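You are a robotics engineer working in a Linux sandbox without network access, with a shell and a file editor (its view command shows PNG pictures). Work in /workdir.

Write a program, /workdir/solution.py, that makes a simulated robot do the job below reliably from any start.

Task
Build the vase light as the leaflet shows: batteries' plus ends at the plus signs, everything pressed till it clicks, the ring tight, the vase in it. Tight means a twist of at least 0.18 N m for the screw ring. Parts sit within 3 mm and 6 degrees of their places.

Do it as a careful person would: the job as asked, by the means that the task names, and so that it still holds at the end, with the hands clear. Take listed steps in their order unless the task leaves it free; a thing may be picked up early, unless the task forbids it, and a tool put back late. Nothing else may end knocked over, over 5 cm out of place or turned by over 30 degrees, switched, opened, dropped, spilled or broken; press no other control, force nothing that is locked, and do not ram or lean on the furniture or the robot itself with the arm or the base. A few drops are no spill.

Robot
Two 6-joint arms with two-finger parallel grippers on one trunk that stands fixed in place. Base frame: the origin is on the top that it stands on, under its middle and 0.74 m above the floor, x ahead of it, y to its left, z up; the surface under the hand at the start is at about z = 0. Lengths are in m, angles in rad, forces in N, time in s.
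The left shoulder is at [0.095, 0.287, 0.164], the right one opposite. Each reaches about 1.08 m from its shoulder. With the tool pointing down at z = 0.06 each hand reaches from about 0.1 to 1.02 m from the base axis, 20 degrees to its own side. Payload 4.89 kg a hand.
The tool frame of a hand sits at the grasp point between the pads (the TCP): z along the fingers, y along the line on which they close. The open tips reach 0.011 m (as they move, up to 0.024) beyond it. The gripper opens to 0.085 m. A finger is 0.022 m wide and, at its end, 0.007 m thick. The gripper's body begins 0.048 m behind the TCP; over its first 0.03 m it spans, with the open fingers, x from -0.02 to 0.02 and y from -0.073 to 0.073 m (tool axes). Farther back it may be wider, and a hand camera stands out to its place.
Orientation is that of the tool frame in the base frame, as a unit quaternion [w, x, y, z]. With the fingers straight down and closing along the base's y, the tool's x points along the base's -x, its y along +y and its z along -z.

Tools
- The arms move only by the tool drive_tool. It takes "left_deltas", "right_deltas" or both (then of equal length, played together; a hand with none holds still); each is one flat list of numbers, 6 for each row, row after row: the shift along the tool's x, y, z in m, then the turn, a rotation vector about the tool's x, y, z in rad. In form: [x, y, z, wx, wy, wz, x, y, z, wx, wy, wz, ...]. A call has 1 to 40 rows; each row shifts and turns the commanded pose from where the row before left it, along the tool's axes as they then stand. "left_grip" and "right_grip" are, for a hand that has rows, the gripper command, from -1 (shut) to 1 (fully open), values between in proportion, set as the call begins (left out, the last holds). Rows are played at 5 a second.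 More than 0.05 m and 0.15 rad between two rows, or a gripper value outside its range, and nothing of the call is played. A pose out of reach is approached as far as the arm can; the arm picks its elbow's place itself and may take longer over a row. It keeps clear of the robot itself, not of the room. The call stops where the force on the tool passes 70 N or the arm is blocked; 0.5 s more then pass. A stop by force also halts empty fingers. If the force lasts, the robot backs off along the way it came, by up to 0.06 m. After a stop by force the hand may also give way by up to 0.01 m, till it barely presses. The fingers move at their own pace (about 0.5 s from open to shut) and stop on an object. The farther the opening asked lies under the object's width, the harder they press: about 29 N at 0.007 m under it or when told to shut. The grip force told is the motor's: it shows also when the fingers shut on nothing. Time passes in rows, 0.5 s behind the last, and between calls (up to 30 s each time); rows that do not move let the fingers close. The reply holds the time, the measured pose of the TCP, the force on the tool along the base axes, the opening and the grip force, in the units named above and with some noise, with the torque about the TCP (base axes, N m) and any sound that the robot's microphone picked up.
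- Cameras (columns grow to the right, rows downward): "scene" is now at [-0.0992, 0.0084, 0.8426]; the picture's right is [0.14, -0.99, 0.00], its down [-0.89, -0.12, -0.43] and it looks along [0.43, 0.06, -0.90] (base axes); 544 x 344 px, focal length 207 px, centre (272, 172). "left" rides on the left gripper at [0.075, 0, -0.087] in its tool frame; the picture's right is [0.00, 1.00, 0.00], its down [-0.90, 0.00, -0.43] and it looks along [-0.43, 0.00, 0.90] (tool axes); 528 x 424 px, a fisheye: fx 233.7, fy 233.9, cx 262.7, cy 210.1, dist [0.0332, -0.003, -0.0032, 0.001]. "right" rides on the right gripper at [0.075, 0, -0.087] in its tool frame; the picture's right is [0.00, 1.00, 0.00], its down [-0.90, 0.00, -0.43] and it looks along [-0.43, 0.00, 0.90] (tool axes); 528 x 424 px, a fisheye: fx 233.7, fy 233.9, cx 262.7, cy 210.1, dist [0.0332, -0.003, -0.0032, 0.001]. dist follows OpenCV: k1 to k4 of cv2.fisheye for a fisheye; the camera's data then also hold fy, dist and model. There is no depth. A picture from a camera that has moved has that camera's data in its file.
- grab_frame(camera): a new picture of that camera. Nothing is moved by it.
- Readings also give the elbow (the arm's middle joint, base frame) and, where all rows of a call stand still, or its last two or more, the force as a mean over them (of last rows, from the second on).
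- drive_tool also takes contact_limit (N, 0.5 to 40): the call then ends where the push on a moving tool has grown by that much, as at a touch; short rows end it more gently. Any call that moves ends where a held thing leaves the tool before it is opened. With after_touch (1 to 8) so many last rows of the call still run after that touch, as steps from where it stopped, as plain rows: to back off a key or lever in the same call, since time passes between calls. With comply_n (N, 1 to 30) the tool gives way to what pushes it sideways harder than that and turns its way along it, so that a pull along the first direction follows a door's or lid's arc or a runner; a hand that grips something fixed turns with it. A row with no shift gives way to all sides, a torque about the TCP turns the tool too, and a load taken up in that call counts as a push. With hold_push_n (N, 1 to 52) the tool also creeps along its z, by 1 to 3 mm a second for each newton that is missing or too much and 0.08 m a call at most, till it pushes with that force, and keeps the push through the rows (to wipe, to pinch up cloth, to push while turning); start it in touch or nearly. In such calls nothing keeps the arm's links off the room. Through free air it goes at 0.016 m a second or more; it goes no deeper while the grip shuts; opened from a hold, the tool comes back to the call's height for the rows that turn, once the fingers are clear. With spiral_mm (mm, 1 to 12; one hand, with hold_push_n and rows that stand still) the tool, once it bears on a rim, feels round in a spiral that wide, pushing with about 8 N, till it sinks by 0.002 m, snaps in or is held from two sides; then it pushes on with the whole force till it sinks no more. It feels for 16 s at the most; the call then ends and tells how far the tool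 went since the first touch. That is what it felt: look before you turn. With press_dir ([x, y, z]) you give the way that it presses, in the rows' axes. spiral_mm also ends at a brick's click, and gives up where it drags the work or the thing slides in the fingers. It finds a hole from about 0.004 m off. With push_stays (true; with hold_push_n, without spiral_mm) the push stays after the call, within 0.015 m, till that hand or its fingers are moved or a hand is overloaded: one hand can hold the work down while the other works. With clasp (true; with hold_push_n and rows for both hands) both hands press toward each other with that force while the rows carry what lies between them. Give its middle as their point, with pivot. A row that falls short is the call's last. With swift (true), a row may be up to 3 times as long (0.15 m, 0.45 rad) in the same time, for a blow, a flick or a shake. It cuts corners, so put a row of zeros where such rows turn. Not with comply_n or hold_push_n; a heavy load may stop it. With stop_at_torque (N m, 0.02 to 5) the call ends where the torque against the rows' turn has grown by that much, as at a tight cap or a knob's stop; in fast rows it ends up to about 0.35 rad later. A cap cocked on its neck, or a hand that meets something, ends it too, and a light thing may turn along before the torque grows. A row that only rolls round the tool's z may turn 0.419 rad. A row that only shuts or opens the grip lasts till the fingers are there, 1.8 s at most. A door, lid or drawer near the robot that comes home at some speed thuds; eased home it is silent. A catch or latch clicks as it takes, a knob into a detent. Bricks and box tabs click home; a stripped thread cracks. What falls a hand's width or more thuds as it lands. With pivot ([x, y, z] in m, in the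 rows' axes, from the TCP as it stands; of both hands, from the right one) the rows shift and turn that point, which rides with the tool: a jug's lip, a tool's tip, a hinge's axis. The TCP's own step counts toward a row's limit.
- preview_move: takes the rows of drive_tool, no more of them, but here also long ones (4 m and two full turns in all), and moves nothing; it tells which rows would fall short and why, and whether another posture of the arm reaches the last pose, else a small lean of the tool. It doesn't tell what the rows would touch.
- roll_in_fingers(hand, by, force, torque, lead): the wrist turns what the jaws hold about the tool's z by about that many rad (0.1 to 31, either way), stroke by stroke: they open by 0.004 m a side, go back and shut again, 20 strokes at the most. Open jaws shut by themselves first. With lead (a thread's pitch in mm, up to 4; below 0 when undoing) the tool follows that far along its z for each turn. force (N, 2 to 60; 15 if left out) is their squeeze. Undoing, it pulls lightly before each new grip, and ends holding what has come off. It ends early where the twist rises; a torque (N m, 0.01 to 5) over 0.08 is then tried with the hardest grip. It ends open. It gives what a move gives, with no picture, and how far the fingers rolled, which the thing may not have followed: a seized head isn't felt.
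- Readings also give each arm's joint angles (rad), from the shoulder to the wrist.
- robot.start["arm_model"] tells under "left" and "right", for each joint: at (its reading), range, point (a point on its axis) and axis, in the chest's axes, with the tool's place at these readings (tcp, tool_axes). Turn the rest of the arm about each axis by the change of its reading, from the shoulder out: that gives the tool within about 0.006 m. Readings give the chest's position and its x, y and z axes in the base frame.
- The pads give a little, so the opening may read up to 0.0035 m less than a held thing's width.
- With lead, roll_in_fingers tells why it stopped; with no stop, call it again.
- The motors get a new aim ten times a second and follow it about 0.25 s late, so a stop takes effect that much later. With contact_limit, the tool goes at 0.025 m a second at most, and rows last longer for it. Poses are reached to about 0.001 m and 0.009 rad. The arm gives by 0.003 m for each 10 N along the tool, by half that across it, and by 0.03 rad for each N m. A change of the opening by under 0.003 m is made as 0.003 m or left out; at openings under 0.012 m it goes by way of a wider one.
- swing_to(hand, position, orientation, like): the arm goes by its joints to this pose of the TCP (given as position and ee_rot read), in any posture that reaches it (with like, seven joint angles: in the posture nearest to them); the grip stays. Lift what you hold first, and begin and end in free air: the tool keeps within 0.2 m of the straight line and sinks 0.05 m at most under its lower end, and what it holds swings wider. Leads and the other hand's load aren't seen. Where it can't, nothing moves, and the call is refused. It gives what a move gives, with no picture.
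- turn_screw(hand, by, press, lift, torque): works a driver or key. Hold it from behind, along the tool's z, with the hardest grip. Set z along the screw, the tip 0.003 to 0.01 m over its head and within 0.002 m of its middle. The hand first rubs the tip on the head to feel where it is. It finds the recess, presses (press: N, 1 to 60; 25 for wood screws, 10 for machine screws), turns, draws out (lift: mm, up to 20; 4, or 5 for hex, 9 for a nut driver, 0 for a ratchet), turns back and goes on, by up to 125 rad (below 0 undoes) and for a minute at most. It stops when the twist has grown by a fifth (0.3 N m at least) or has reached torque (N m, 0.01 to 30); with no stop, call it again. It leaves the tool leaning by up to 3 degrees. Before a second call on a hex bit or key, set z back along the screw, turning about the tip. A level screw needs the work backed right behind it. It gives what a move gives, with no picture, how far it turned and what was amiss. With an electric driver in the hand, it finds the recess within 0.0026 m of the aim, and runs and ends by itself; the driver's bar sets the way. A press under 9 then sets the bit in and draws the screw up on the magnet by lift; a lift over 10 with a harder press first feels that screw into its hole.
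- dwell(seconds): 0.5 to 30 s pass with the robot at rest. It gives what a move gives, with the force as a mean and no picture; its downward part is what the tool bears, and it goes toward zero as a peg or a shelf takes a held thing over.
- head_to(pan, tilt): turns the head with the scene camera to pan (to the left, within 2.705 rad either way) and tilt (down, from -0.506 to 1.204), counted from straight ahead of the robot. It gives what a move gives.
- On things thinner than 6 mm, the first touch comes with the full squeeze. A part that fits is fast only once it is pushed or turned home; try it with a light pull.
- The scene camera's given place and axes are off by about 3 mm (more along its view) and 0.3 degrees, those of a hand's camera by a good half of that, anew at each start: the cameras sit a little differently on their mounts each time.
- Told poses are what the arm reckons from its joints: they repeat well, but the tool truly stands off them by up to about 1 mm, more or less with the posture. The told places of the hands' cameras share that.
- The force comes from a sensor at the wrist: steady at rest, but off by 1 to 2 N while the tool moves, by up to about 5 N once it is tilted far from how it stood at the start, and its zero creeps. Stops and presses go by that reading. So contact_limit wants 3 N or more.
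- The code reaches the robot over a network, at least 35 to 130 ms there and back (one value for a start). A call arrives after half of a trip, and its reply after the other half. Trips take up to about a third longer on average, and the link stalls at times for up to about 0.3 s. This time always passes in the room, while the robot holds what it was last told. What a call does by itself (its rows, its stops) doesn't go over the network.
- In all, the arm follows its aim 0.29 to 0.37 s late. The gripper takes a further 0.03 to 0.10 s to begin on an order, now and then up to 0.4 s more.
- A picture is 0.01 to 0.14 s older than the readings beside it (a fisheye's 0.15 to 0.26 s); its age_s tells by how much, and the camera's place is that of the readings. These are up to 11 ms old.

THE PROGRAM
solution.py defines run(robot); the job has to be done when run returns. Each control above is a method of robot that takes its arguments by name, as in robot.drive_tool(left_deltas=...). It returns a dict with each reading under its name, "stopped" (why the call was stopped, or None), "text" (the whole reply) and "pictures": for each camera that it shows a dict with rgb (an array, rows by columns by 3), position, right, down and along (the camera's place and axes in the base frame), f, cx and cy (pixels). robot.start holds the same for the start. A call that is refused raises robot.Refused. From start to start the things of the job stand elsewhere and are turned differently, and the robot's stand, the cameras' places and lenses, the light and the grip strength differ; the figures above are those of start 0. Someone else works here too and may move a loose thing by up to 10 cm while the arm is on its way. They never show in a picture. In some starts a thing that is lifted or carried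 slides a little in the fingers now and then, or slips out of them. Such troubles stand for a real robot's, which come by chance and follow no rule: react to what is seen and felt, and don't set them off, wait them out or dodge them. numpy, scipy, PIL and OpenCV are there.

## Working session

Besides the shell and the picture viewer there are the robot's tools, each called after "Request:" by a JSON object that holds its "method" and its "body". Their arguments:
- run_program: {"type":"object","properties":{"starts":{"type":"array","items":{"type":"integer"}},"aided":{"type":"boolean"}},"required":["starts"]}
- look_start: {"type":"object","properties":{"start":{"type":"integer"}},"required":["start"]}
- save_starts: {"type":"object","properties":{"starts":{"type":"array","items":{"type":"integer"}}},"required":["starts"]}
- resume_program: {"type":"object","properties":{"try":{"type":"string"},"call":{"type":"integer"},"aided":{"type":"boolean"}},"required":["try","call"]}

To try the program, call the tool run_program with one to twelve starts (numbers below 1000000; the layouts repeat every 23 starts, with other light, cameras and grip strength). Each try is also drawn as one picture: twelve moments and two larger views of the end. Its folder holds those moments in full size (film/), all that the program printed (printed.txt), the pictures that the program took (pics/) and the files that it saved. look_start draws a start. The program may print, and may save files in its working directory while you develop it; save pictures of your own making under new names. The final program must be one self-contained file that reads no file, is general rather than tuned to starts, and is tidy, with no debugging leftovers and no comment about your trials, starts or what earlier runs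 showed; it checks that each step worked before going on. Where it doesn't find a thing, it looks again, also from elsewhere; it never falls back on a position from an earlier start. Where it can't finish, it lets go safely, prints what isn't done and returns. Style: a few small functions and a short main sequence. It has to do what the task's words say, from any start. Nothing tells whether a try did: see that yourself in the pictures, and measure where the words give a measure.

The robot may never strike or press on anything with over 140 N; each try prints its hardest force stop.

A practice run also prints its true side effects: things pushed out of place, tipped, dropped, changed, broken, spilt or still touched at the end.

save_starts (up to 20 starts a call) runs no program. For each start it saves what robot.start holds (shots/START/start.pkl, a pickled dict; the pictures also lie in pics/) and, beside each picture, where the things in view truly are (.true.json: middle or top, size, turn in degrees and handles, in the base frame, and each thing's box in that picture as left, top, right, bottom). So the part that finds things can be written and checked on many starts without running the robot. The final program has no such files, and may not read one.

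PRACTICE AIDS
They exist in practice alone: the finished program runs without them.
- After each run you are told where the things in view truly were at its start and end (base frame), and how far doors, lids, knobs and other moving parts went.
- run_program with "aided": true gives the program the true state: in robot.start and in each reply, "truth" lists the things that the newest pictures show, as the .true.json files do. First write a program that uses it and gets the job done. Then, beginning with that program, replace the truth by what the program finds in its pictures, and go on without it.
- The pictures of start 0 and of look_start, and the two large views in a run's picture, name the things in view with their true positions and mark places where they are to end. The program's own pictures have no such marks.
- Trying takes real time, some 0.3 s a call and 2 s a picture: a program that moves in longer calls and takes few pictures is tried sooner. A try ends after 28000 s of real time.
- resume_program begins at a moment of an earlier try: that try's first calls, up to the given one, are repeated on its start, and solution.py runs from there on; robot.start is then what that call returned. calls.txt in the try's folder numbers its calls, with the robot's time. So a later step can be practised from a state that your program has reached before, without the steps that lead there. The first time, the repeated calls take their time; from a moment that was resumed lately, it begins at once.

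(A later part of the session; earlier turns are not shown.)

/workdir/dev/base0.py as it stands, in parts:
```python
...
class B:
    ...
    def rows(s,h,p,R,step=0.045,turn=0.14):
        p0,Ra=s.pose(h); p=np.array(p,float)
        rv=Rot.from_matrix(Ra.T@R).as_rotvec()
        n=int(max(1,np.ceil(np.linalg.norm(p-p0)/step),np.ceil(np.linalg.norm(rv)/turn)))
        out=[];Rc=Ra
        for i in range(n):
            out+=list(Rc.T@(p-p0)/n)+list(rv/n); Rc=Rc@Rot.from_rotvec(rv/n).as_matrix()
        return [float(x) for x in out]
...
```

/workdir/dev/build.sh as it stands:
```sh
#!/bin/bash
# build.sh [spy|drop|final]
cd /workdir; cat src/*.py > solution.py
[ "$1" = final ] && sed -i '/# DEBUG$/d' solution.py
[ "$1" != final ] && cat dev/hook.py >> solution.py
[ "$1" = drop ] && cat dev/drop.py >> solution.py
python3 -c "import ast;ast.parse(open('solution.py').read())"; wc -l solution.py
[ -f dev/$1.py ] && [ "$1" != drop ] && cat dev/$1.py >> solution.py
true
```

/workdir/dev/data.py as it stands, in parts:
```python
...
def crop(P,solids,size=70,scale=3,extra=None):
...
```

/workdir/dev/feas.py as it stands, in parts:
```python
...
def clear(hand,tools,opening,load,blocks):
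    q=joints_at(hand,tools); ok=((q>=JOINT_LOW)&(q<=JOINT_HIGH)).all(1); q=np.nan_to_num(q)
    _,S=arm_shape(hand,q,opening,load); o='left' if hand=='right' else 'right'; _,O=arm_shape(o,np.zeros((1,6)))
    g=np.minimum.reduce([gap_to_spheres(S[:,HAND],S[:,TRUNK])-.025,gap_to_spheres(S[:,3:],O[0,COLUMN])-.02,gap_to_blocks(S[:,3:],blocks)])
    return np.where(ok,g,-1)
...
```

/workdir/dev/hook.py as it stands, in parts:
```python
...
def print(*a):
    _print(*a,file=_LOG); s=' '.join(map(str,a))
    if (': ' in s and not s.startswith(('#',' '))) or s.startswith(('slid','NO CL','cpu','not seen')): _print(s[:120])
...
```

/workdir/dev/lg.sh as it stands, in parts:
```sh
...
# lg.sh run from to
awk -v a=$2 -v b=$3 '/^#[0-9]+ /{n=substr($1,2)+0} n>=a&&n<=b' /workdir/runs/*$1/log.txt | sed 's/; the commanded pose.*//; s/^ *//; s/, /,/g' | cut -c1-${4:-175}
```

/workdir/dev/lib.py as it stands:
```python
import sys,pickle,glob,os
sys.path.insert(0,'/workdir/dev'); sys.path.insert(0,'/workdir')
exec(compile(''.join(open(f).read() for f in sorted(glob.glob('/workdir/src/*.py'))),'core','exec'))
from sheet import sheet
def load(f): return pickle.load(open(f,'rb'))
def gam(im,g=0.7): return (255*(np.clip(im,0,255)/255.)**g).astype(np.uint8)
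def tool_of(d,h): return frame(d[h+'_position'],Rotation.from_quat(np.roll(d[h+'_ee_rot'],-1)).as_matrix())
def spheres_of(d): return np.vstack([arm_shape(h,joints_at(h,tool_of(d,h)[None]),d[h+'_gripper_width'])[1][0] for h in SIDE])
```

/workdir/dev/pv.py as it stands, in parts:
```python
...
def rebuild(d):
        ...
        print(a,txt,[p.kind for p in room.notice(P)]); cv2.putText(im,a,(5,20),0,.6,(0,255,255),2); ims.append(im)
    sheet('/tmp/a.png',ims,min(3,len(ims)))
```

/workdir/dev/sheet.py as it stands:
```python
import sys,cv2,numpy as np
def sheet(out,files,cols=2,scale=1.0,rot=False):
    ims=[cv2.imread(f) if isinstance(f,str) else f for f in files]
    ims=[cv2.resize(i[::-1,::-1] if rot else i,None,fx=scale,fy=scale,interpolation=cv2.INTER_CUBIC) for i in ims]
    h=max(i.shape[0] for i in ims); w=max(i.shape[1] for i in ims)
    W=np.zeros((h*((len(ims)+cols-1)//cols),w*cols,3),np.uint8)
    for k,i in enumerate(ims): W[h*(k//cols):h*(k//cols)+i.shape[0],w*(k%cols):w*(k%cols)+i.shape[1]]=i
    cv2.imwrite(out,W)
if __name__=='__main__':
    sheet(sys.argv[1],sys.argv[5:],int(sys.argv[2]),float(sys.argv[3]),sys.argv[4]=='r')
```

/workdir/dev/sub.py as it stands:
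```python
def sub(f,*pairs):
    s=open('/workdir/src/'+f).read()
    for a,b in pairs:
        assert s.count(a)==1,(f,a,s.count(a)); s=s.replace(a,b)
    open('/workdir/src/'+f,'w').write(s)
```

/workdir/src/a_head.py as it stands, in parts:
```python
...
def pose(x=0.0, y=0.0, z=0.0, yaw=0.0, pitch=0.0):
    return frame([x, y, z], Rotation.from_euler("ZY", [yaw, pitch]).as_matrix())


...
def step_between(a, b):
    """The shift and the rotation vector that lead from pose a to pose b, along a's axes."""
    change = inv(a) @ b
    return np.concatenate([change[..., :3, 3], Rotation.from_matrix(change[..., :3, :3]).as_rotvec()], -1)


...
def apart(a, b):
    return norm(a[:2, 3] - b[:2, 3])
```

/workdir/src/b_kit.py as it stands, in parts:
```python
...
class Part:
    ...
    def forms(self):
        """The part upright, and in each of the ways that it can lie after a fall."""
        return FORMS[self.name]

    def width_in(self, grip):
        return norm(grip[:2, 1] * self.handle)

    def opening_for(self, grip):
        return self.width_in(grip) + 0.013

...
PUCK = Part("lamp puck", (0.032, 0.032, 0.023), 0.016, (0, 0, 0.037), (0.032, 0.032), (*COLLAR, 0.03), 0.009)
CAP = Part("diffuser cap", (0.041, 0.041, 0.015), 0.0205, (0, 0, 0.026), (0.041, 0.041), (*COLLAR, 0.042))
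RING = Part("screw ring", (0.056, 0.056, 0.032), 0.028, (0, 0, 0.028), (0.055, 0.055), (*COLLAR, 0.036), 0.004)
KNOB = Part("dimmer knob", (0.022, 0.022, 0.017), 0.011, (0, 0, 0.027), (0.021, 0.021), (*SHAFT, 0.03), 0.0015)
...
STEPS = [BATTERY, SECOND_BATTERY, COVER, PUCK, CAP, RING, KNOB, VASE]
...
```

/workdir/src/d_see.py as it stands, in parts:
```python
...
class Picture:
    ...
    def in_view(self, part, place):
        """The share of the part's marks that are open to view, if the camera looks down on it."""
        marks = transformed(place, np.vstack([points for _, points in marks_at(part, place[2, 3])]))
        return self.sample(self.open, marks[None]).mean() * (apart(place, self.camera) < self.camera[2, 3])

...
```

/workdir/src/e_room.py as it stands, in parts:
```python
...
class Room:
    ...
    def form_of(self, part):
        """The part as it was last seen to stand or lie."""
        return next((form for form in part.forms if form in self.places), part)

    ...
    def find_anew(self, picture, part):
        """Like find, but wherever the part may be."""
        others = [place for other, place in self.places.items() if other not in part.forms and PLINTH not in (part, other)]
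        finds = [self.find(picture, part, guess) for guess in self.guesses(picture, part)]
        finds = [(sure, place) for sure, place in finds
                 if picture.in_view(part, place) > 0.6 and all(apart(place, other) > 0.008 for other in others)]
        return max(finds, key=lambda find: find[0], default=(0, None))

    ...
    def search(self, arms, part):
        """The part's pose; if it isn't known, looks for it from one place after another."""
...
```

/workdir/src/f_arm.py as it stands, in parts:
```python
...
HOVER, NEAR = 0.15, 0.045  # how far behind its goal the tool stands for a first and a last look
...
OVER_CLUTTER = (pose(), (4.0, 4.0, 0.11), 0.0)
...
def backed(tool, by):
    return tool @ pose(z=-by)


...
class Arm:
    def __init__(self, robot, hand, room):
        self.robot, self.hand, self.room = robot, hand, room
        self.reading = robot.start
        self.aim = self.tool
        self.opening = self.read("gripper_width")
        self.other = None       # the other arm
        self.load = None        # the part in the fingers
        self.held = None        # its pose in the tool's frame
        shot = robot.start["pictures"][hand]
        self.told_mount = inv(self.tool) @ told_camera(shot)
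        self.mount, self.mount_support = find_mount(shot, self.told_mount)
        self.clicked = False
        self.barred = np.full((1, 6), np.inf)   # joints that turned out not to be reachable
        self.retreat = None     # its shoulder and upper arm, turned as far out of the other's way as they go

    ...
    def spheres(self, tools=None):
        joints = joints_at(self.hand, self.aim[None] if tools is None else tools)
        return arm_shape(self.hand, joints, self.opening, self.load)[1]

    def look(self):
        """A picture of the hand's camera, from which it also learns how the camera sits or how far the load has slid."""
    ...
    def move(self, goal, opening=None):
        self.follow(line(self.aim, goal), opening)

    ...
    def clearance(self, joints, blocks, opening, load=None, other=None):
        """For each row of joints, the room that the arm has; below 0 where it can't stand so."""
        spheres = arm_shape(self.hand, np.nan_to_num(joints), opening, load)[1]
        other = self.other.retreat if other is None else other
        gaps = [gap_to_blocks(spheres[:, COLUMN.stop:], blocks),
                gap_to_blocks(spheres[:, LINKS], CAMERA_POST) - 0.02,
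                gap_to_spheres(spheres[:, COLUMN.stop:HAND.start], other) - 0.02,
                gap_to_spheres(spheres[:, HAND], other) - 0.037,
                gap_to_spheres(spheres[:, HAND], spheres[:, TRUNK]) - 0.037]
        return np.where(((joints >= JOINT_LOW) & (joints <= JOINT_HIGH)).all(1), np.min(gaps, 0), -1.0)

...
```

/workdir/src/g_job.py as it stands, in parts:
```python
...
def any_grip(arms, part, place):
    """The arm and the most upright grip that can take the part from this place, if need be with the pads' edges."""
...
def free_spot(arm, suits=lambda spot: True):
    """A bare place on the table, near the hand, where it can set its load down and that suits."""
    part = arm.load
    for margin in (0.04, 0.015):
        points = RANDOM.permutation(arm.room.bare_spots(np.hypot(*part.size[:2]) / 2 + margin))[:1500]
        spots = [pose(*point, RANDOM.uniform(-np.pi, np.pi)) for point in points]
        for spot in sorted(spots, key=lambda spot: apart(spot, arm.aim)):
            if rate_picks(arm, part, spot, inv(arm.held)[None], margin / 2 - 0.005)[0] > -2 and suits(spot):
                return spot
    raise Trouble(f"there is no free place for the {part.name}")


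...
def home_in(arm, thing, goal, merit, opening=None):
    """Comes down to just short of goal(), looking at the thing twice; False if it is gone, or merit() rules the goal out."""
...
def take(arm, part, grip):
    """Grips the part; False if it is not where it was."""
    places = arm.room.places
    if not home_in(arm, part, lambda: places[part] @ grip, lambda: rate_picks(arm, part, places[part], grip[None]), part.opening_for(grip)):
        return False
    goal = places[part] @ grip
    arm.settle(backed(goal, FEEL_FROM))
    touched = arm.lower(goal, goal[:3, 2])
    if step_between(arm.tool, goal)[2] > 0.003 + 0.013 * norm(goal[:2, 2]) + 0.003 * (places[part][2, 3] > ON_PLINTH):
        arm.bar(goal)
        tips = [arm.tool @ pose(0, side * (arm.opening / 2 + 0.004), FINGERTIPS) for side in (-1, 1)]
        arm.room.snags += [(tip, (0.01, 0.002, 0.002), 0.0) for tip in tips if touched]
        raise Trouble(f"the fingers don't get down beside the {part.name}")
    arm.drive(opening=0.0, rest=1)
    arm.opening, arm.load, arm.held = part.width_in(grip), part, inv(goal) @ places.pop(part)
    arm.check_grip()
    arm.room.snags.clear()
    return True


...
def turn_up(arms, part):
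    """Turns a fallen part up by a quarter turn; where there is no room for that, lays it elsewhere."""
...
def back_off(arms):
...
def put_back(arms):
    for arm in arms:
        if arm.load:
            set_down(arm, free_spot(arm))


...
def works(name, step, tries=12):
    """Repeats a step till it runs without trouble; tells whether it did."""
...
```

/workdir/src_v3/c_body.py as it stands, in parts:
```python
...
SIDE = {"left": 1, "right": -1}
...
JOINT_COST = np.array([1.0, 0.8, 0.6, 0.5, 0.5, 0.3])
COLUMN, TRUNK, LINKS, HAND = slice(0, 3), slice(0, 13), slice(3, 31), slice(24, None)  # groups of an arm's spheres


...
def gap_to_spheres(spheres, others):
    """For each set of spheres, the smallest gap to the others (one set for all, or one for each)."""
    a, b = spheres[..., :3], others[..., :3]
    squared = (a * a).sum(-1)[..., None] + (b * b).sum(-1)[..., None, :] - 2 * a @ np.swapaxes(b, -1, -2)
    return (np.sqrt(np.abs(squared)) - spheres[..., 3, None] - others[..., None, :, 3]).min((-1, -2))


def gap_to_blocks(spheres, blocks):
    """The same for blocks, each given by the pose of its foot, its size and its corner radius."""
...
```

```bash
cd /workdir; cat dev/data.py dev/lib.py | head -60; python3 - <<'E'
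import pickle
d=pickle.load(open('/workdir/runs/030_start305/p010.pkl','rb'))
print(d['truth'][:3]); print(d['places'].keys())
E
```

```text
from lib import *
np.set_printoptions(precision=2,suppress=True,linewidth=170)
INDEX=load('/workdir/dev/index.pkl')
PARTS={f.name+'~'*f.tipped:f for p in SURE for f in p.forms}; PARTS['toppled-vase']=VASE.forms[1]
def true_pose(t):
    k=t['name'].split()[-1]; yaw=np.radians(t['yaw'])+(np.pi/2 if k=='battery' else 0)
    return pose(*t['centre'][:2],t['centre'][2]-0.007 if k=='battery' else max(0,t['foot_top_z'][0]),yaw)
def truths(d,kind): return [true_pose(t) for t in d['truth'] if t['name'].split()[-1]==kind and 'holder' not in t['name']]
def finger_screens(tool,width):
    return [transformed(tool,slab(0.025,0.15,0,-0.05,0.024,at=(0,s*(width/2+0.0745)))) for s in (-1,1)]+[transformed(tool,slab(0.044,0.2,0,-0.06,-0.047))]
def screens_of(d):
    out=[]
    for h,a in d['arms'].items():
        T=tool_of(d['pose'],h); S=arm_shape(h,joints_at(h,T[None]),a['opening'],PARTS.get(a['load']))[1][0]
        if h==d['camera']: S=S[:HAND.start]; out+=finger_screens(T,d['pose'][h+'_gripper_width'])
        out+=[s[:3]+BALL*(s[3]+.004) for s in S]
    return out
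NOMINAL=frame([.075,0,-.0866],Rotation.from_matrix(np.array([[0,1,0],[-.9026,0,-.4305],[-.4305,0,.9026]]).T).as_matrix())
def pic_of(d,mount=None): return Picture(d['pic'],told_camera(d['pic']) if d['camera']=='scene' else tool_of(d['pose'],d['camera'])@(NOMINAL if mount is None else mount),screens_of(d))
def crop(P,solids,size=70,scale=3,extra=None):
    c=P.pixels(np.vstack(solids)).mean(0); o=c-size/2
    M=np.array([[scale,0,-o[0]*scale],[0,scale,-o[1]*scale]])
    im=cv2.warpAffine(gam(P.shot['rgb'],.75)[:,:,::-1],M,(int(size*scale),)*2,flags=cv2.INTER_CUBIC)
    if extra!='plain':
      for r in P.match_edges([solids],pose(),2):
        q=(P.pixels(r[None,:3])[0]-o)*scale; cv2.circle(im,tuple(np.int32(q.round())),1,(0,0,255) if r[7]>2 else (255,0,255),-1)
    return im

def bary(V,Q):
    """each Q as a blend of two of the vertices V"""
    W=np.zeros((len(Q),len(V)))
    for k,q in enumerate(Q):
        D=V-q; n=norm(D,axis=1); i=n.argmin()
        if n[i]<1e-7: W[k,i]=1; continue
        c=D@D[i]/n/n[i]+n*1e-4; j=c.argmin()
        if c[j]>-0.999:
            U=D/n[:,None]; C=U@U.T; i,j=np.unravel_index(C.argmin(),C.shape)
        W[k,i]=n[j]/(n[i]+n[j]); W[k,j]=n[i]/(n[i]+n[j])
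    return W
MOUNTS=load('/workdir/dev/fm_hull.pkl')
def cases(kind,where,step=1):
    """(picture, true pose, tool, dict) for views of that kind: 'hover','near','hand','seated'"""
    out=[]
    for r in INDEX:
        if (r['run'],r['camera']) not in MOUNTS or r['who'] not in('home_in','seat'): continue
        if where=='hand':
            if not r['load'] or PARTS[r['load']].kind!=kind: continue
        elif where=='seated':
            if r['who']!='seat': continue
        elif PARTS[r['part']].kind!=kind: continue
        d=load('/workdir/'+r['f']); T=tool_of(d['pose'],d['camera']); t=truths(d,kind)
        if not t: continue
        t=min(t,key=lambda t:apart(t,T)); high=T[2,3]-t[2,3]-([p for p in PARTS.values() if p.kind==kind][0].grip_at[2])
        if kind=='plinth': high=T[2,3]-(.1 if r['load']=='vase' or 'vase' in d['fitted'] else 0)-.03
        if where=='hover' and high<.1 or where=='near' and high>.1: continue
        if where=='seated' and PARTS[d['fitted'][-1]].kind!=kind: continue
        if apart(t,T)>(.1 if kind=='plinth' else .012): continue
        d['f']=r['f']; d['mount']=MOUNTS[r['run'],r['camera']]; out.append((d,t,T))
    return out[::step]
def load_screen(d,T):
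[{'name': 'walnut plinth', 'centre': [0.23, 0.377, 0.021], 'size': [0.2, 0.11, 0.042], 'yaw': -138.0, 'tilt': 0, 'foot_top_z': [0.0, 0.042]}, {'name': 'diffuser cap', 'centre': [0.058, 0.299, 0.008], 'size': [0.041, 0.041, 0.015], 'yaw': 121.0, 'tilt': 0, 'foot_top_z': [0.0, 0.015]}, {'name': 'orange bud vase', 'centre': [0.212, 0.018, 0.058], 'size': [0.056, 0.056, 0.115], 'yaw': -68.0, 'tilt': 0, 'foot_top_z': [0.0, 0.115]}]
dict_keys(['plinth', 'battery cover', 'first battery', 'second battery', 'vase', 'screw ring', 'lamp puck', 'diffuser cap', 'dimmer knob~~'])
```

```bash
cd /workdir/dev; cat > evf.py <<'E'
# evf.py kind runs... : scores of each form against the true one
from pv import *
kinds=sys.argv[1].split(','); rows=[]
files=[f for a in sys.argv[2:] for f in sorted(glob.glob(f'/workdir/runs/{a}/p*.pkl'))]
for f in files:
    d=load(f)
    if d['camera']=='scene': continue
    P=None
    for kind in kinds:
        ts=[t for t in d['truth'] if t['name'].split()[-1]==kind]
        if not ts or ts[0]['foot_top_z'][0]>.004 or any(kind in (a['load'] or '') for a in d['arms'].values()): continue
        t=ts[0]; true={0:0,90:1,180:2}.get(int(round(t['tilt']/10))*10)
        if true is None: continue
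        part=[p for p in STEPS if p.kind==kind][0]
        if P is None: room,arm=rebuild(d); P=arm.look()
        T=pose(*t['centre'][:2])
        if P.in_view(part.forms[true],T)<.7: continue
        room.last_seen[part]=T; s=[]
        for form in part.forms:
            sure,pl=room.find_anew(P,form); s.append(sure*(1 if pl is None or apart(pl,T)<.012 else -1))
        room.last_seen.pop(part)
        rows.append((kind,true,f.split('/')[-2][4:]+' '+f[-7:-4],P.camera[2,3],np.degrees(np.arctan2(apart(P.camera,T),P.camera[2,3])),s))
import pickle; pickle.dump(rows,open('/tmp/evf_'+kinds[0]+'.pkl','wb'))
for kind in kinds:
  for true in range(3):
    for lo,hi in ((0,.2),(.2,1)):
        r=[x for x in rows if x[0]==kind and x[1]==true and lo<=x[3]<hi]
        if not r: continue
        S=np.array([x[5] for x in r]); win=(S.argmax(1)==true)
        o=np.delete(S,true,1).max(1)
        print(kind,'true',true,'cam',lo,'n',len(r),'median',np.median(S,0).round(2),'own pct',np.percentile(S[:,true],[0,10,50]).round(2),'wins',win.sum(),'lead pct',np.percentile(S[:,true]-o,[0,10,50]).round(2),'false',(S<-.45).sum(0))
E
export OMP_NUM_THREADS=1 OPENBLAS_NUM_THREADS=1; time (python3 evf.py knob,cap '029*' '030*' 028_start304 > /tmp/e1 & python3 evf.py puck,ring '029*' '030*' > /tmp/e2; wait); cat /tmp/e1 /tmp/e2
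```

```text
knob true 0 cam 0 n 9 median [0.93 0.52 0.25] own pct [0.88 0.89 0.93] wins 9 lead pct [0.13 0.3  0.41] false [0 0 0]
knob true 0 cam 0.2 n 48 median [0.72 0.79 0.21] own pct [-0.34  0.64  0.72] wins 18 lead pct [-0.31 -0.24 -0.09] false [0 1 0]
knob true 1 cam 0 n 5 median [0.9  0.75 0.21] own pct [-0.33  0.1   0.75] wins 0 lead pct [-0.33 -0.26 -0.12] false [0 0 0]
knob true 1 cam 0.2 n 13 median [0.7  0.89 0.24] own pct [0.   0.72 0.89] wins 12 lead pct [0.   0.01 0.1 ] false [0 0 0]
knob true 2 cam 0 n 13 median [0.88 0.48 0.66] own pct [0.47 0.49 0.66] wins 0 lead pct [-0.41 -0.39 -0.22] false [0 0 0]
knob true 2 cam 0.2 n 17 median [0.89 0.68 0.88] own pct [0.71 0.77 0.88] wins 6 lead pct [-0.16 -0.13 -0.03] false [0 0 0]
cap true 0 cam 0 n 8 median [0.95 0.26 0.  ] own pct [0.76 0.87 0.95] wins 8 lead pct [0.57 0.58 0.68] false [0 0 0]
cap true 0 cam 0.2 n 70 median [ 0.95 -0.53 -0.39] own pct [-0.58  0.    0.95] wins 67 lead pct [-0.15  0.34  1.22] false [ 2 45 21]
cap true 1 cam 0 n 5 median [0.27 0.88 0.  ] own pct [0.65 0.72 0.88] wins 5 lead pct [0.42 0.42 0.52] false [0 0 0]
cap true 1 cam 0.2 n 19 median [0.16 0.9  0.  ] own pct [-0.65 -0.28  0.9 ] wins 16 lead pct [-0.88 -0.22  0.57] false [3 1 3]
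cap true 2 cam 0 n 4 median [ 0.75 -0.03  0.76] own pct [0.67 0.69 0.76] wins 2 lead pct [-0.08 -0.06 -0.01] false [0 1 0]
cap true 2 cam 0.2 n 14 median [ 0.67 -0.46  0.84] own pct [-0.15  0.65  0.84] wins 10 lead pct [-0.87 -0.05  0.12] false [0 7 0]
puck true 0 cam 0 n 8 median [0.96 0.02 0.75] own pct [0.79 0.87 0.96] wins 8 lead pct [0.14 0.15 0.17] false [0 1 0]
puck true 0 cam 0.2 n 51 median [ 0.92 -0.57 -0.51] own pct [-0.23  0.    0.92] wins 51 lead pct [0.03 0.15 1.16] false [ 0 35 28]
puck true 1 cam 0 n 9 median [0.   0.7  0.54] own pct [0.49 0.49 0.7 ] wins 7 lead pct [-0.17 -0.11  0.22] false [0 0 0]
puck true 1 cam 0.2 n 37 median [-0.02  0.62 -0.51] own pct [-0.79 -0.69  0.62] wins 24 lead pct [-0.77 -0.6   0.18] false [ 0 10 19]
puck true 2 cam 0 n 2 median [0.   0.45 0.86] own pct [0.83 0.84 0.86] wins 2 lead pct [0.4 0.4 0.4] false [0 0 0]
puck true 2 cam 0.2 n 4 median [-0.01  0.65  0.94] own pct [0.89 0.91 0.94] wins 4 lead pct [0.06 0.12 0.27] false [0 0 0]
ring true 0 cam 0 n 8 median [0.77 0.02 0.55] own pct [0.22 0.26 0.77] wins 8 lead pct [0.08 0.08 0.19] false [0 0 0]
ring true 0 cam 0.2 n 57 median [0.81 0.46 0.57] own pct [-0.3   0.47  0.81] wins 46 lead pct [-0.14 -0.02  0.2 ] false [0 6 0]
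ring true 1 cam 0 n 1 median [0.34 0.84 0.39] own pct [0.84 0.84 0.84] wins 1 lead pct [0.46 0.46 0.46] false [0 0 0]
ring true 1 cam 0.2 n 20 median [0.39 0.92 0.37] own pct [0.79 0.84 0.92] wins 20 lead pct [0.39 0.41 0.49] false [0 0 0]
ring true 2 cam 0 n 4 median [0.5  0.29 0.64] own pct [0.56 0.56 0.64] wins 4 lead pct [0.08 0.09 0.11] false [0 0 0]
ring true 2 cam 0.2 n 9 median [0.77 0.45 0.74] own pct [-0.3   0.4   0.74] wins 2 lead pct [-0.71 -0.25 -0.03] false [0 0 0]
real	2m38.273s
user	4m40.638s
sys	0m5.540s
```

```bash
cd /workdir/dev; cat > evg.py <<'E'
from pv import *
import pickle
rows=pickle.load(open('/tmp/evf_knob.pkl','rb'))+pickle.load(open('/tmp/evf_puck.pkl','rb'))
ims=[]; rng=np.random.default_rng(1)
bad=[(r,k) for r in rows for k in range(3) if r[5][k]<-.58]
print(len(bad))
for i in rng.permutation(len(bad))[:24]:
    r,k=bad[i]; run_,n=r[2].split(); d=load(glob.glob(f'/workdir/runs/0[23][890]_{run_}/p{n}.pkl')[-1]); room,arm=rebuild(d); P=arm.look()
    part=[p for p in STEPS if p.kind==r[0]][0]; room.last_seen[part]=pose(); s,pl=room.find_anew(P,part.forms[k])
    c=pl[None,:3,3]+[0,0,.01]; size=.14/norm(c[0]-P.camera[:3,3])*234
    im=crop(P,[c],size,160/size+1e-6,'plain'); cv2.putText(im,f"{r[0]}{k} {s:.2f} {run_[-3:]} {n}",(3,14),0,.42,(0,255,255),1); ims.append(im)
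sheet('/tmp/a.png',ims,8)
E
python3 evg.py
```

```text
112Traceback (most recent call last):
  File "/workdir/dev/evg.py", line 10, in <module>
    c=pl[None,:3,3]+[0,0,.01]; size=.14/norm(c[0]-P.camera[:3,3])*234
      ~~^^^^^^^^^^^
TypeError: 'NoneType' object is not subscriptable
```

View /tmp/a.png

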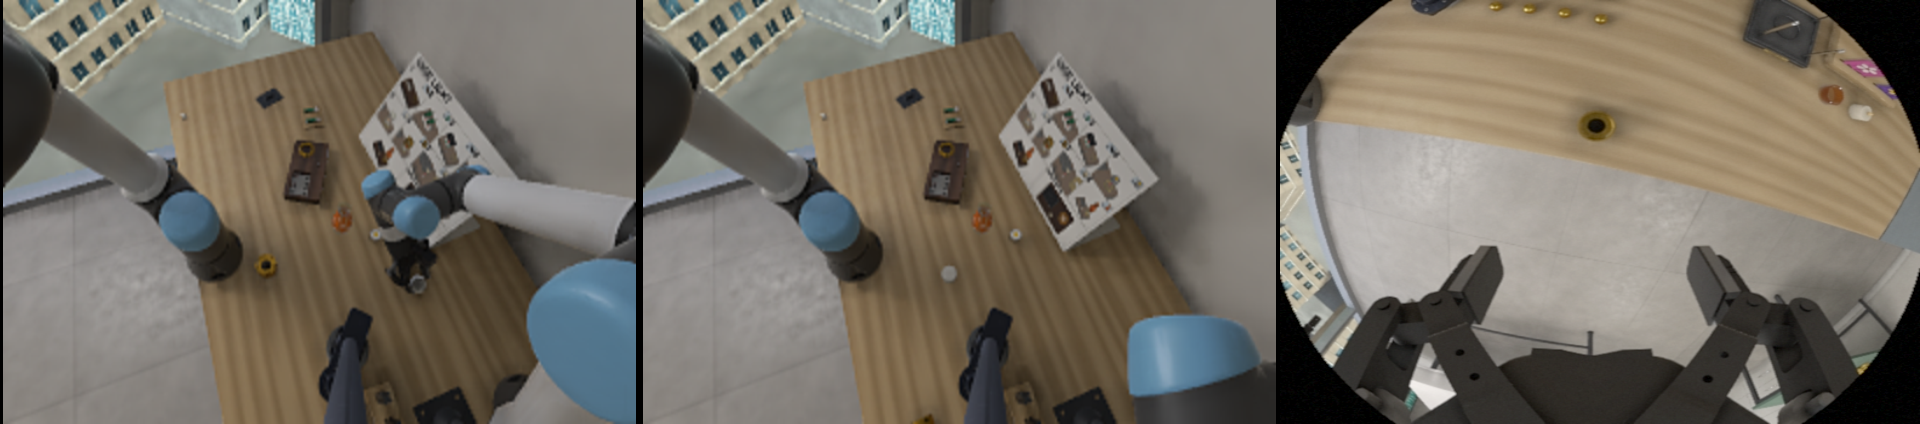

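```bash
cd /workdir/dev; sed -i 's/^    c=pl\[None/    if pl is None: continue\n    c=pl[None/' evg.py; python3 evg.py
```

```text
112
```

View /tmp/a.png

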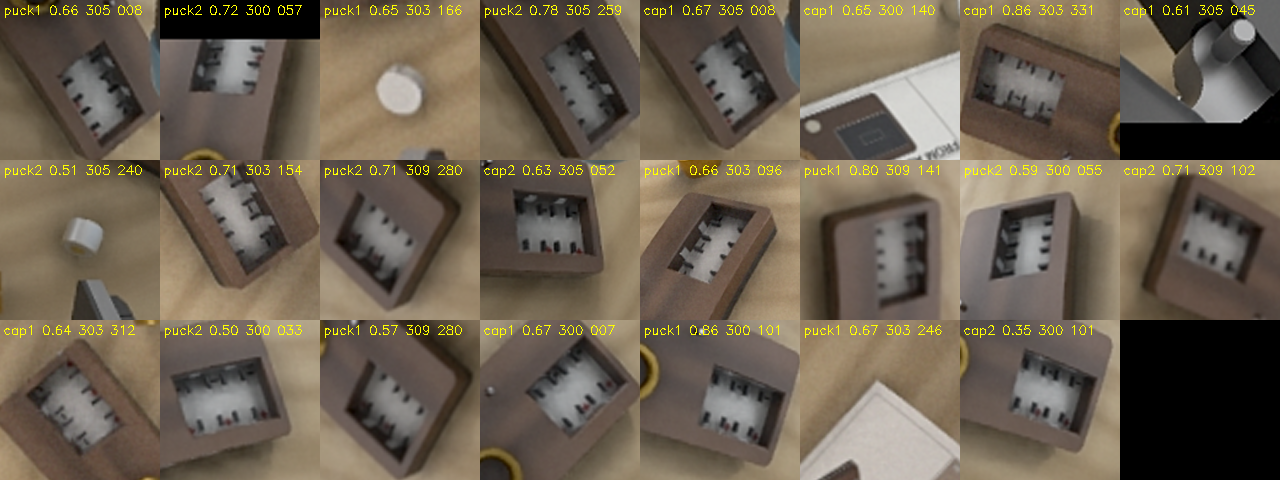

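```bash
cd /workdir/dev; cat > evh.py <<'E'
from pv import *
import pickle
rows=pickle.load(open('/tmp/evf_knob.pkl','rb'))+pickle.load(open('/tmp/evf_puck.pkl','rb'))
ims=[]; rng=np.random.default_rng(int(sys.argv[2]) if len(sys.argv)>2 else 1)
for kind in sys.argv[1].split(','):
  for true in range(3):
    R=[r for r in rows if r[0]==kind and r[1]==true]; lo=[r for r in R if r[3]<.2]; hi=[r for r in R if r[3]>=.2 and r[4]<25]
    pick=[lo[i] for i in rng.permutation(len(lo))[:5]]; pick+=[hi[i] for i in rng.permutation(len(hi))[:10-len(pick)]]
    for r in pick:
        run_,n=r[2].split(); d=load(glob.glob(f'/workdir/runs/0[23][890]_{run_}/p{n}.pkl')[-1]); room,arm=rebuild(d); P=arm.look()
        t=[t for t in d['truth'] if t['name'].split()[-1]==kind][0]; c=np.array([t['centre']]); size=2.3*max(t['size'])/norm(c[0]-P.camera[:3,3])*234
        im=crop(P,[c],size,150/size+1e-6,'plain'); cv2.putText(im,f"z{r[3]:.2f} a{r[4]:.0f}",(3,14),0,.42,(0,255,255),1); cv2.putText(im,' '.join('%.2f'%v for v in r[5]),(3,145),0,.42,(0,255,255),1); ims.append(im)
    ims+=[im*0]*(10-len(pick))
sheet('/tmp/a.png',ims,10)
E
python3 evh.py knob,ring
```

```text
(no output)
```

View /tmp/a.png

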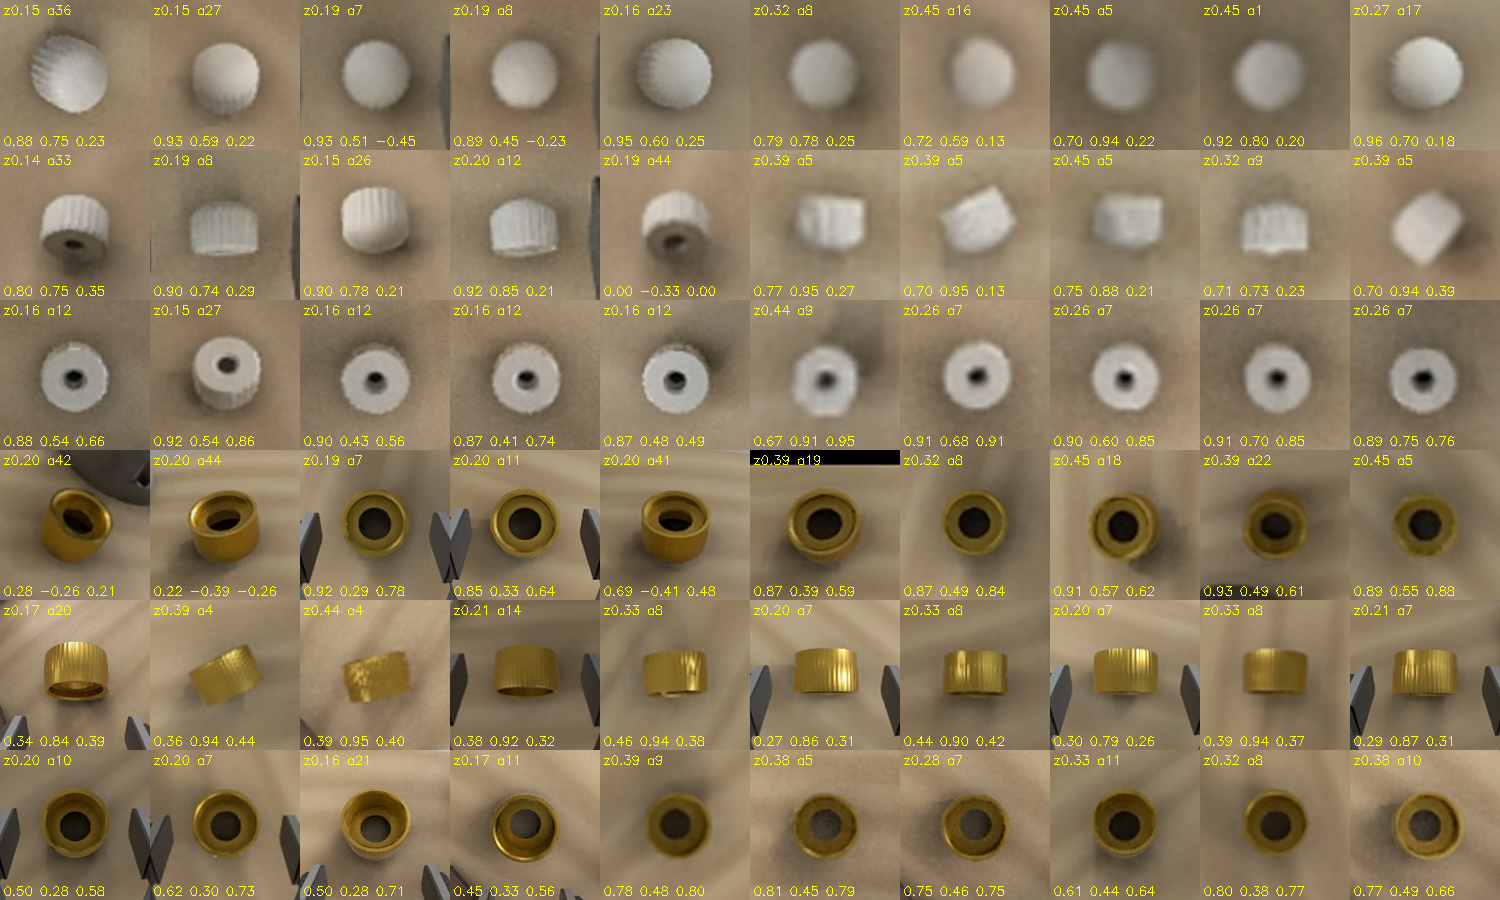

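```bash
cd /workdir/dev; cat > land.py <<'E'
from lib import *
import re,os
for lg in sorted(glob.glob('/workdir/runs/*/log.txt')):
    d=os.path.dirname(lg); n=0; out=[]; drop=False; lastpos=None
    for l in open(lg):
        m=re.match(r'#(\d+) ',l)
        if m:
            n=int(m[1]); p=re.search(r'n\d+ \[(.*?)\]',l)
            if p: lastpos=p[1]
        if l.startswith('DROP'): drop=True
        m=re.search(r': the (.*) is not in the fingers',l)
        if m:
            kind=m[1].split()[-1]; res='?'
            for f in sorted(glob.glob(d+'/p*.pkl')):
                if int(os.path.basename(f)[1:-4])>n:
                    ts=[t for t in load(f)['truth'] if t['name'].split()[-1]==kind]
                    if ts: res=' '.join(f"t{t['tilt']} z{t['foot_top_z'][0]}" for t in ts); break
            out.append(f"{'D' if drop else 'N'}:{kind}(from z{float(lastpos.split(',')[-1]):.2f}) {res}"); drop=False
    if out: print(d.split('/')[-1],' | '.join(out))
E
python3 land.py; grep -l "not in the fingers" ../runs/027*/printed.txt | while read f; do echo $f $(grep -c "not in the fingers" $f) $(grep "not in the fingers" $f | cut -d: -f1 | tr '\n' ','); done
```

```text
016_start1 N:ring(from z0.22) t0 z0.0
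016_start12 N:plinth(from z0.05) t0 z0.0
016_start3 N:cover(from z0.21) t0 z0.0
019_start104 N:battery(from z0.17) t13 z-0.001 t11 z0.007 | N:battery(from z0.20) t12 z0.011 t7 z-0.001
019_start48 N:battery(from z0.09) t7 z0.016 t11 z0.007
022_start232 N:battery(from z0.20) t149 z-0.003 t12 z0.011 | N:battery(from z0.04) t132 z-0.003 t12 z0.011 | N:battery(from z0.04) t159 z-0.002 t12 z0.011 | N:battery(from z0.04) t146 z-0.003 t12 z0.011 | N:battery(from z0.04) t153 z-0.002 t12 z0.011
023_start240 N:battery(from z0.19) t10 z0.007 t11 z0.007 | N:battery(from z0.19) t10 z0.011 t42 z0.005 | N:ring(from z0.18) t0 z0.0
025_start244 N:battery(from z0.19) t11 z0.007 t169 z-0.001
025_start250 N:vase(from z0.26) t98 z-0.02 | N:vase(from z0.11) t98 z-0.02 | N:vase(from z0.11) t98 z-0.02 | N:vase(from z0.11) t98 z-0.02 | N:vase(from z0.11) t98 z-0.02 | N:vase(from z0.11) t98 z-0.02 | N:vase(from z0.11) t98 z-0.02 | N:vase(from z0.11) ?
025_start255 N:battery(from z0.19) t5 z0.007 t148 z0.008
026_start244 N:battery(from z0.19) t11 z0.007 t151 z-0.002 | N:battery(from z0.04) t11 z0.007 t131 z-0.003 | D:cover(from z0.18) t0 z0.0 | D:knob(from z0.21) t180 z0.0
026_start250 D:battery(from z0.19) t70 z-0.002 t11 z0.007 | D:battery(from z0.19) t127 z0.009 t168 z0.009 | D:vase(from z0.32) t90 z-0.001
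026_start255 D:vase(from z0.32) t90 z-0.007
026_start256 D:battery(from z0.19) t11 z0.007 t27 z-0.742
026_start257 D:battery(from z0.19) t31 z-0.003 t11 z0.007 | D:battery(from z0.20) t31 z0.009 t17 z-0.002 | D:ring(from z0.18) t90 z-0.004 | N:ring(from z0.03) t90 z-0.005
026_start258 D:battery(from z0.06) t9 z0.011 t9 z-0.001 | D:cover(from z0.19) t0 z0.0 | D:ring(from z0.18) t0 z0.0 | D:knob(from z0.17) t0 z0.0 | D:vase(from z0.21) t88 z-0.013
026_start259 D:battery(from z0.19) t11 z0.007 t31 z-0.003 | D:battery(from z0.18) t9 z-0.001 t32 z0.009 | D:ring(from z0.11) t0 z0.0 | N:knob(from z0.03) t0 z0.0 | D:vase(from z0.26) t0 z0.0
026_start260 D:battery(from z0.19) t11 z0.007 t8 z0.007 | N:battery(from z0.13) t11 z0.007 t7 z0.007 | D:cover(from z0.18) t0 z0.0 | D:vase(from z0.32) t90 z-0.011
028_start304 N:knob(from z0.17) t180 z0.0
028_start306 N:battery(from z0.19) t11 z0.007 t106 z-0.002
028_start307 N:battery(from z0.09) t16 z0.011 t12 z0.01 | N:battery(from z0.05) t11 z0.011 t12 z0.011 | N:knob(from z0.22) t145 z-0.746
030_start300 N:knob(from z0.03) t0 z0.0 | N:cap(from z0.16) t180 z0.0
030_start305 N:knob(from z0.03) t0 z0.0
../runs/027_start303/printed.txt 2 first battery,screw ring,
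../runs/027_start304/printed.txt 9 first battery,first battery,first battery,first battery,first battery,first battery,first battery,first battery,battery cover,
../runs/027_start306/printed.txt 3 second battery,second battery,battery cover,
../runs/027_start307/printed.txt 4 first battery,first battery,battery cover,dimmer knob,
../runs/027_start310/printed.txt 2 battery cover,screw ring,
```

```bash
cd /workdir; grep -n -E "^[a-zA-Z ]*: " runs/030_start300/log.txt | head -40; echo; grep -n -E "^[a-zA-Z ]*: " runs/026_start260/log.txt | head -30
```

```text
27:dimmer knob: the dimmer knob is not in the fingers
36:turned:  dimmer knob 2 -> 1
44:turned:  dimmer knob 1 -> 0
71:turned:  lamp puck 2 -> 1
79:turned:  lamp puck 1 -> 1
102:turned:  lamp puck 1 -> 0
117:turned:  lamp puck 2 -> 2
133:lamp puck: the fingers don't get down beside the lamp puck
138:lamp puck: no hand gets at the lamp puck
142:lamp puck: no hand gets at the lamp puck
165:turned:  diffuser cap 2 -> 1
182:diffuser cap: the diffuser cap is not in the fingers
199:turned:  diffuser cap 2 -> 0
224:turned:  screw ring 2 -> 1
248:turned:  screw ring 1 -> 0
256:turned:  screw ring 2 -> 2
279:turned:  screw ring 2 -> 1
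303:turned:  screw ring 1 -> 0

43:DROP:  first battery [0.59 0.5  0.15]
46:first battery: the first battery is not in the fingers
64:first battery: the first battery is not in the fingers
188:DROP:  battery cover [0.53 0.33 0.14]
191:battery cover: the battery cover is not in the fingers
428:DROP:  vase [0.28 0.3  0.34]
431:vase: the vase is not in the fingers
463:vase: the vase is nowhere to be seen
489:vase: it has fallen over
490:vase: the right arm finds no free way
491:vase: the right arm finds no free way
492:vase: no hand gets at the toppled-vase
493:vase: no hand gets at the toppled-vase
494:vase: no hand gets at the toppled-vase
495:vase: no hand gets at the toppled-vase
496:vase: no hand gets at the toppled-vase
497:vase: no hand gets at the toppled-vase
498:vase: no hand gets at the toppled-vase
499:Not in place: vase
```

```bash
cd /workdir; sed -n 103,143p runs/030_start300/log.txt | sed 's/; the commanded pose.*//; s/^ *//; s/, /,/g' | cut -c1-190; echo; sed -n 484,491p runs/026_start260/log.txt | cut -c1-200
```

```text
#75 t135 r rise<back_off<step n4 [0.2728,-0.0365,0.2001] F [-0.3,-3.4,0.6] w 0.0436 0.1
#76 t138 r travel<look_at<step n14 [0.3407,-0.1549,0.3599] F [0.5,0.1,-0.6] w 0.0853 0.1
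#77 pic right lamp puck ['look_at','step']
moved lamp puck ([0.452,-0.145,0.016],-140.0,90) -> ([0.36,-0.12,0.012],44.0,0)
seen pli(-0.0 1.1 -0.4d) rin(-1.4 -3.7) bat(2.3 -0.7 2.0d) bat(1.6 -0.7 0.9d) cap(0.1 -0.7) kno~[0.80](-0.1 -0.5 168.0d)
#78 t143 r travel<home_in<take n18 [0.4,-0.1301,0.2043] F [1.2,-1.7,0.9] w 0.0452 0.1
#79 pic right lamp puck ['home_in','take','turn_up']
seen pli(-0.8 -1.6 -0.3d) kno+NEW[0.19  0.054 0.   ][0.71](-1.5 0.6)
not seen lamp puck
#80 t146 r move<home_in<take n6 [0.3815,-0.1256,0.0791] F [0.8,-1.5,1.0] w 0.0452 0.1
#81 pic right lamp puck ['home_in','take','turn_up']
moved lamp puck ([0.36,-0.12,0.012],44.0,0) -> ([0.354,-0.048,0.012],44.0,0)
seen pli(-0.5 -1.2 -0.2d) puc^+MOVED[ 0.353 -0.053  0.   ][0.64](-3.8 -3.1)
#82 t149 r move<home_in<take n6 [0.3998,-0.1297,0.2052] F [1.3,-1.6,0.1] w 0.0452 0.1
turned:  lamp puck 2 -> 2
#83 t151 r travel<look_at<step n9 [0.3883,-0.073,0.3601] F [0.2,-0.5,0.0] w 0.0853 0.0
#84 pic right lamp puck ['look_at','step']
seen pli(-1.4 -0.6 -0.5d) rin(0.4 -6.2) cov(-1.6 2.3 -179.6d) cap(2.3 -1.0) puc^+MOVED[0.298 0.064 0.   ][0.63](38.1 119.6)!WRONG kno~+NEW[0.19  0.055 0.   ][0.88](-2.0 1.6 152.6d)
#85 t156 r travel<home_in<take n13 [0.3217,0.0873,0.1812] F [0.1,-0.3,0.4] w 0.0452 0.0
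#86 pic right lamp puck ['home_in','take','turn_up']
seen bat(0.5 0.3 0.3d) bat(-0.5 -0.1 -0.4d) puc^[0.48](37.9 119.2)!WRONG kno+NEW[0.191 0.053 0.   ][0.94](-0.9 -0.3)
#87 t158 r move<home_in<take n5 [0.2936,0.0585,0.0767] F [-0.1,0.0,0.5] w 0.0452 0.2
#88 pic right lamp puck ['home_in','take','turn_up']
seen kno[0.93](-0.9 0.1) puc^[0.42](37.5 119.1)!WRONG
#89 t160 r move<home_in<take n3 [0.2937,0.0585,0.0768] F [0.1,-0.2,0.4] w 0.0452 0.2
#90 t162 r move<settle<take n3 [0.2933,0.0575,0.0657] F [0.4,-0.3,1.1] w 0.0452 0.1
#91 t163 r move<settle<take n3 [0.2927,0.0586,0.0657] F [0.2,-0.3,0.4] w 0.0452 0.0
#92 t164 r move<settle<take n3 [0.2923,0.058,0.0652] F [0.6,-0.9,0.2] w 0.0452 0.1
#93 t167 r feel<lower<take n12 [0.2925,0.0579,0.0466] F [0.2,-0.5,0.1] w 0.0452 0.2 stopped in row 9 (right hand): the force on the tool changed by as much as was asked
#94 t168 r feel<lower<take n6 [0.2923,0.0578,0.044] F [0.1,-0.6,-0.3] w 0.0452 0.0 stopped in row 4 (right hand): the force on the tool changed by as much as was asked
lamp puck: the fingers don't get down beside the lamp puck
#95 t170 r rise<back_off<step n6 [0.2926,0.0581,0.2002] F [0.5,-0.5,0.2] w 0.0452 0.1
#96 t172 r travel<look_at<step n5 [0.3185,0.0987,0.3] F [0.3,-0.2,0.0] w 0.0853 0.1
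#97 pic right lamp puck ['look_at','step']
seen bat(0.4 -0.8 0.7d) bat(-0.5 -1.1 -0.0d) puc^[0.60](40.1 119.1)!WRONG cap(1.0 0.9) kno~+NEW[0.19  0.051 0.   ][0.95](-2.4 -2.9 -132.1d)
lamp puck: no hand gets at the lamp puck
#98 t175 r travel<look_at<step n4 [0.3207,0.1002,0.36] F [0.3,-0.6,0.1] w 0.0853 0.0
#99 pic right lamp puck ['look_at','step']
seen pli(0.2 -1.4 -0.1d) bat(0.4 -0.9 0.1d) bat(-0.1 -1.0 -2.0d) cap(1.7 1.4) kno~[0.81](-2.3 -2.9 -131.3d) puc^[0.47](40.4 118.9)!WRONG
lamp puck: no hand gets at the lamp puck
#100 t179 r travel<look_at<step n10 [0.426,-0.2071,0.3002] F [0.4,-0.3,0.1] w 0.0853 0.1

      seen
#367 t712 l stand_aside<travel<look_at n9 [0.4763, 0.8216, 0.2292] F [0.3, -0.3, 0.2] w 0.0851 0.1
#368 t715 r travel<look_at<search n12 [0.0462, 0.1625, 0.3601] F [0.1, 1.1, 0.0] w 0.0851 0.0
#369 pic right vase ['look_at', 'search']
      seen
vase: it has fallen over
vase: the right arm finds no free way
vase: the right arm finds no free way
```

```bash
cd /workdir/dev; python3 - <<'E'
from sub import sub
sub('c_body.py',("""COLUMN, TRUNK, LINKS, HAND = slice(0, 3), slice(0, 13), slice(3, 31), slice(24, None)  # groups of an arm's spheres
""","""# Groups of an arm's spheres.
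COLUMN, TRUNK, LINKS, WRIST, HAND = slice(0, 3), slice(0, 13), slice(3, 31), slice(20, 31), slice(24, None)
"""))
sub('f_arm.py',("""                gap_to_spheres(spheres[:, COLUMN.stop:HAND.start], other) - 0.02,
""","""                gap_to_blocks(spheres[:, WRIST], [OVER_CLUTTER]),
                gap_to_spheres(spheres[:, COLUMN.stop:HAND.start], other) - 0.02,
"""),("""        self.held = None        # its pose in the tool's frame
""","""        self.held = None        # its pose in the tool's frame
        self.taken_from = None  # where it stood
"""))
sub('g_job.py',("near the hand, where it can set its load down and that suits","near to where the load stood, where the hand can set it down and that suits"),
("key=lambda spot: apart(spot, arm.aim)","key=lambda spot: apart(spot, arm.taken_from)"),
("""    arm.opening, arm.load, arm.held = part.width_in(grip), part, inv(goal) @ places.pop(part)
""","""    arm.taken_from = places.pop(part)
    arm.opening, arm.load, arm.held = part.width_in(grip), part, inv(goal) @ arm.taken_from
"""))
E
cat > turn.py <<'E'

# ---- practice only: turns the round parts over and back, led by the truth, and takes close pictures
_notice1=Room.notice
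def _notice2(self,picture,wanted=None):
    self.last_seen.clear(); before=dict(self.places)
    seen=_notice1(self,picture,wanted)
    for p in list(self.places):
        ts=[t for t in self.robot.truth if t['name'].split()[-1]==p.kind]
        if len(p.forms)==3 and ts and p in before:
            P=self.places[p].copy()
            if p.tipped==1 and abs(step_between(P,before[p])[5])>.4: P=before[p].copy()
            P[:3,3]=[*ts[0]['centre'][:2],0]; self.places[p]=P; seen.setdefault(p,0)
    return seen
Room.notice=_notice2
def _peek(arms,form):
    room=arms[0].room; arm,grip=any_grip(arms,form,room.places[form]); place=lambda: room.places[form]
    home_in(arm,form,lambda: place()@grip,lambda: np.zeros(1),form.opening_for(grip)); arm.move(backed(arm.aim,HOVER))
def _core_run(robot):
    room = Room(robot)
    room.arms = arms = [Arm(robot, hand, room) for hand in SIDE]
    arms[0].other, arms[1].other = arms[1], arms[0]
    works("survey", room.survey)
    for part in (KNOB, PUCK, CAP, RING):
        for _ in range(2):
            def step(tried):
                back_off(arms); put_back(arms)
                if tried == 0:
                    if room.form_of(part) not in room.places: room.search(arms, part)
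                    room.places[part.forms[2]] = room.places.pop(room.form_of(part))
                for _ in range(4):
                    form = room.form_of(part)
                    if form not in room.places: room.search(arms, part)
                    elif form.tipped:
                        for _ in range(2): _peek(arms, form)
                        turn_up(arms, form)
                        print(' turned: ', part.name, form.tipped, '->', room.form_of(part).tipped)
            works(part.name, step, 3)
E
bash build.sh turn
```

```text
1490 solution.py
```

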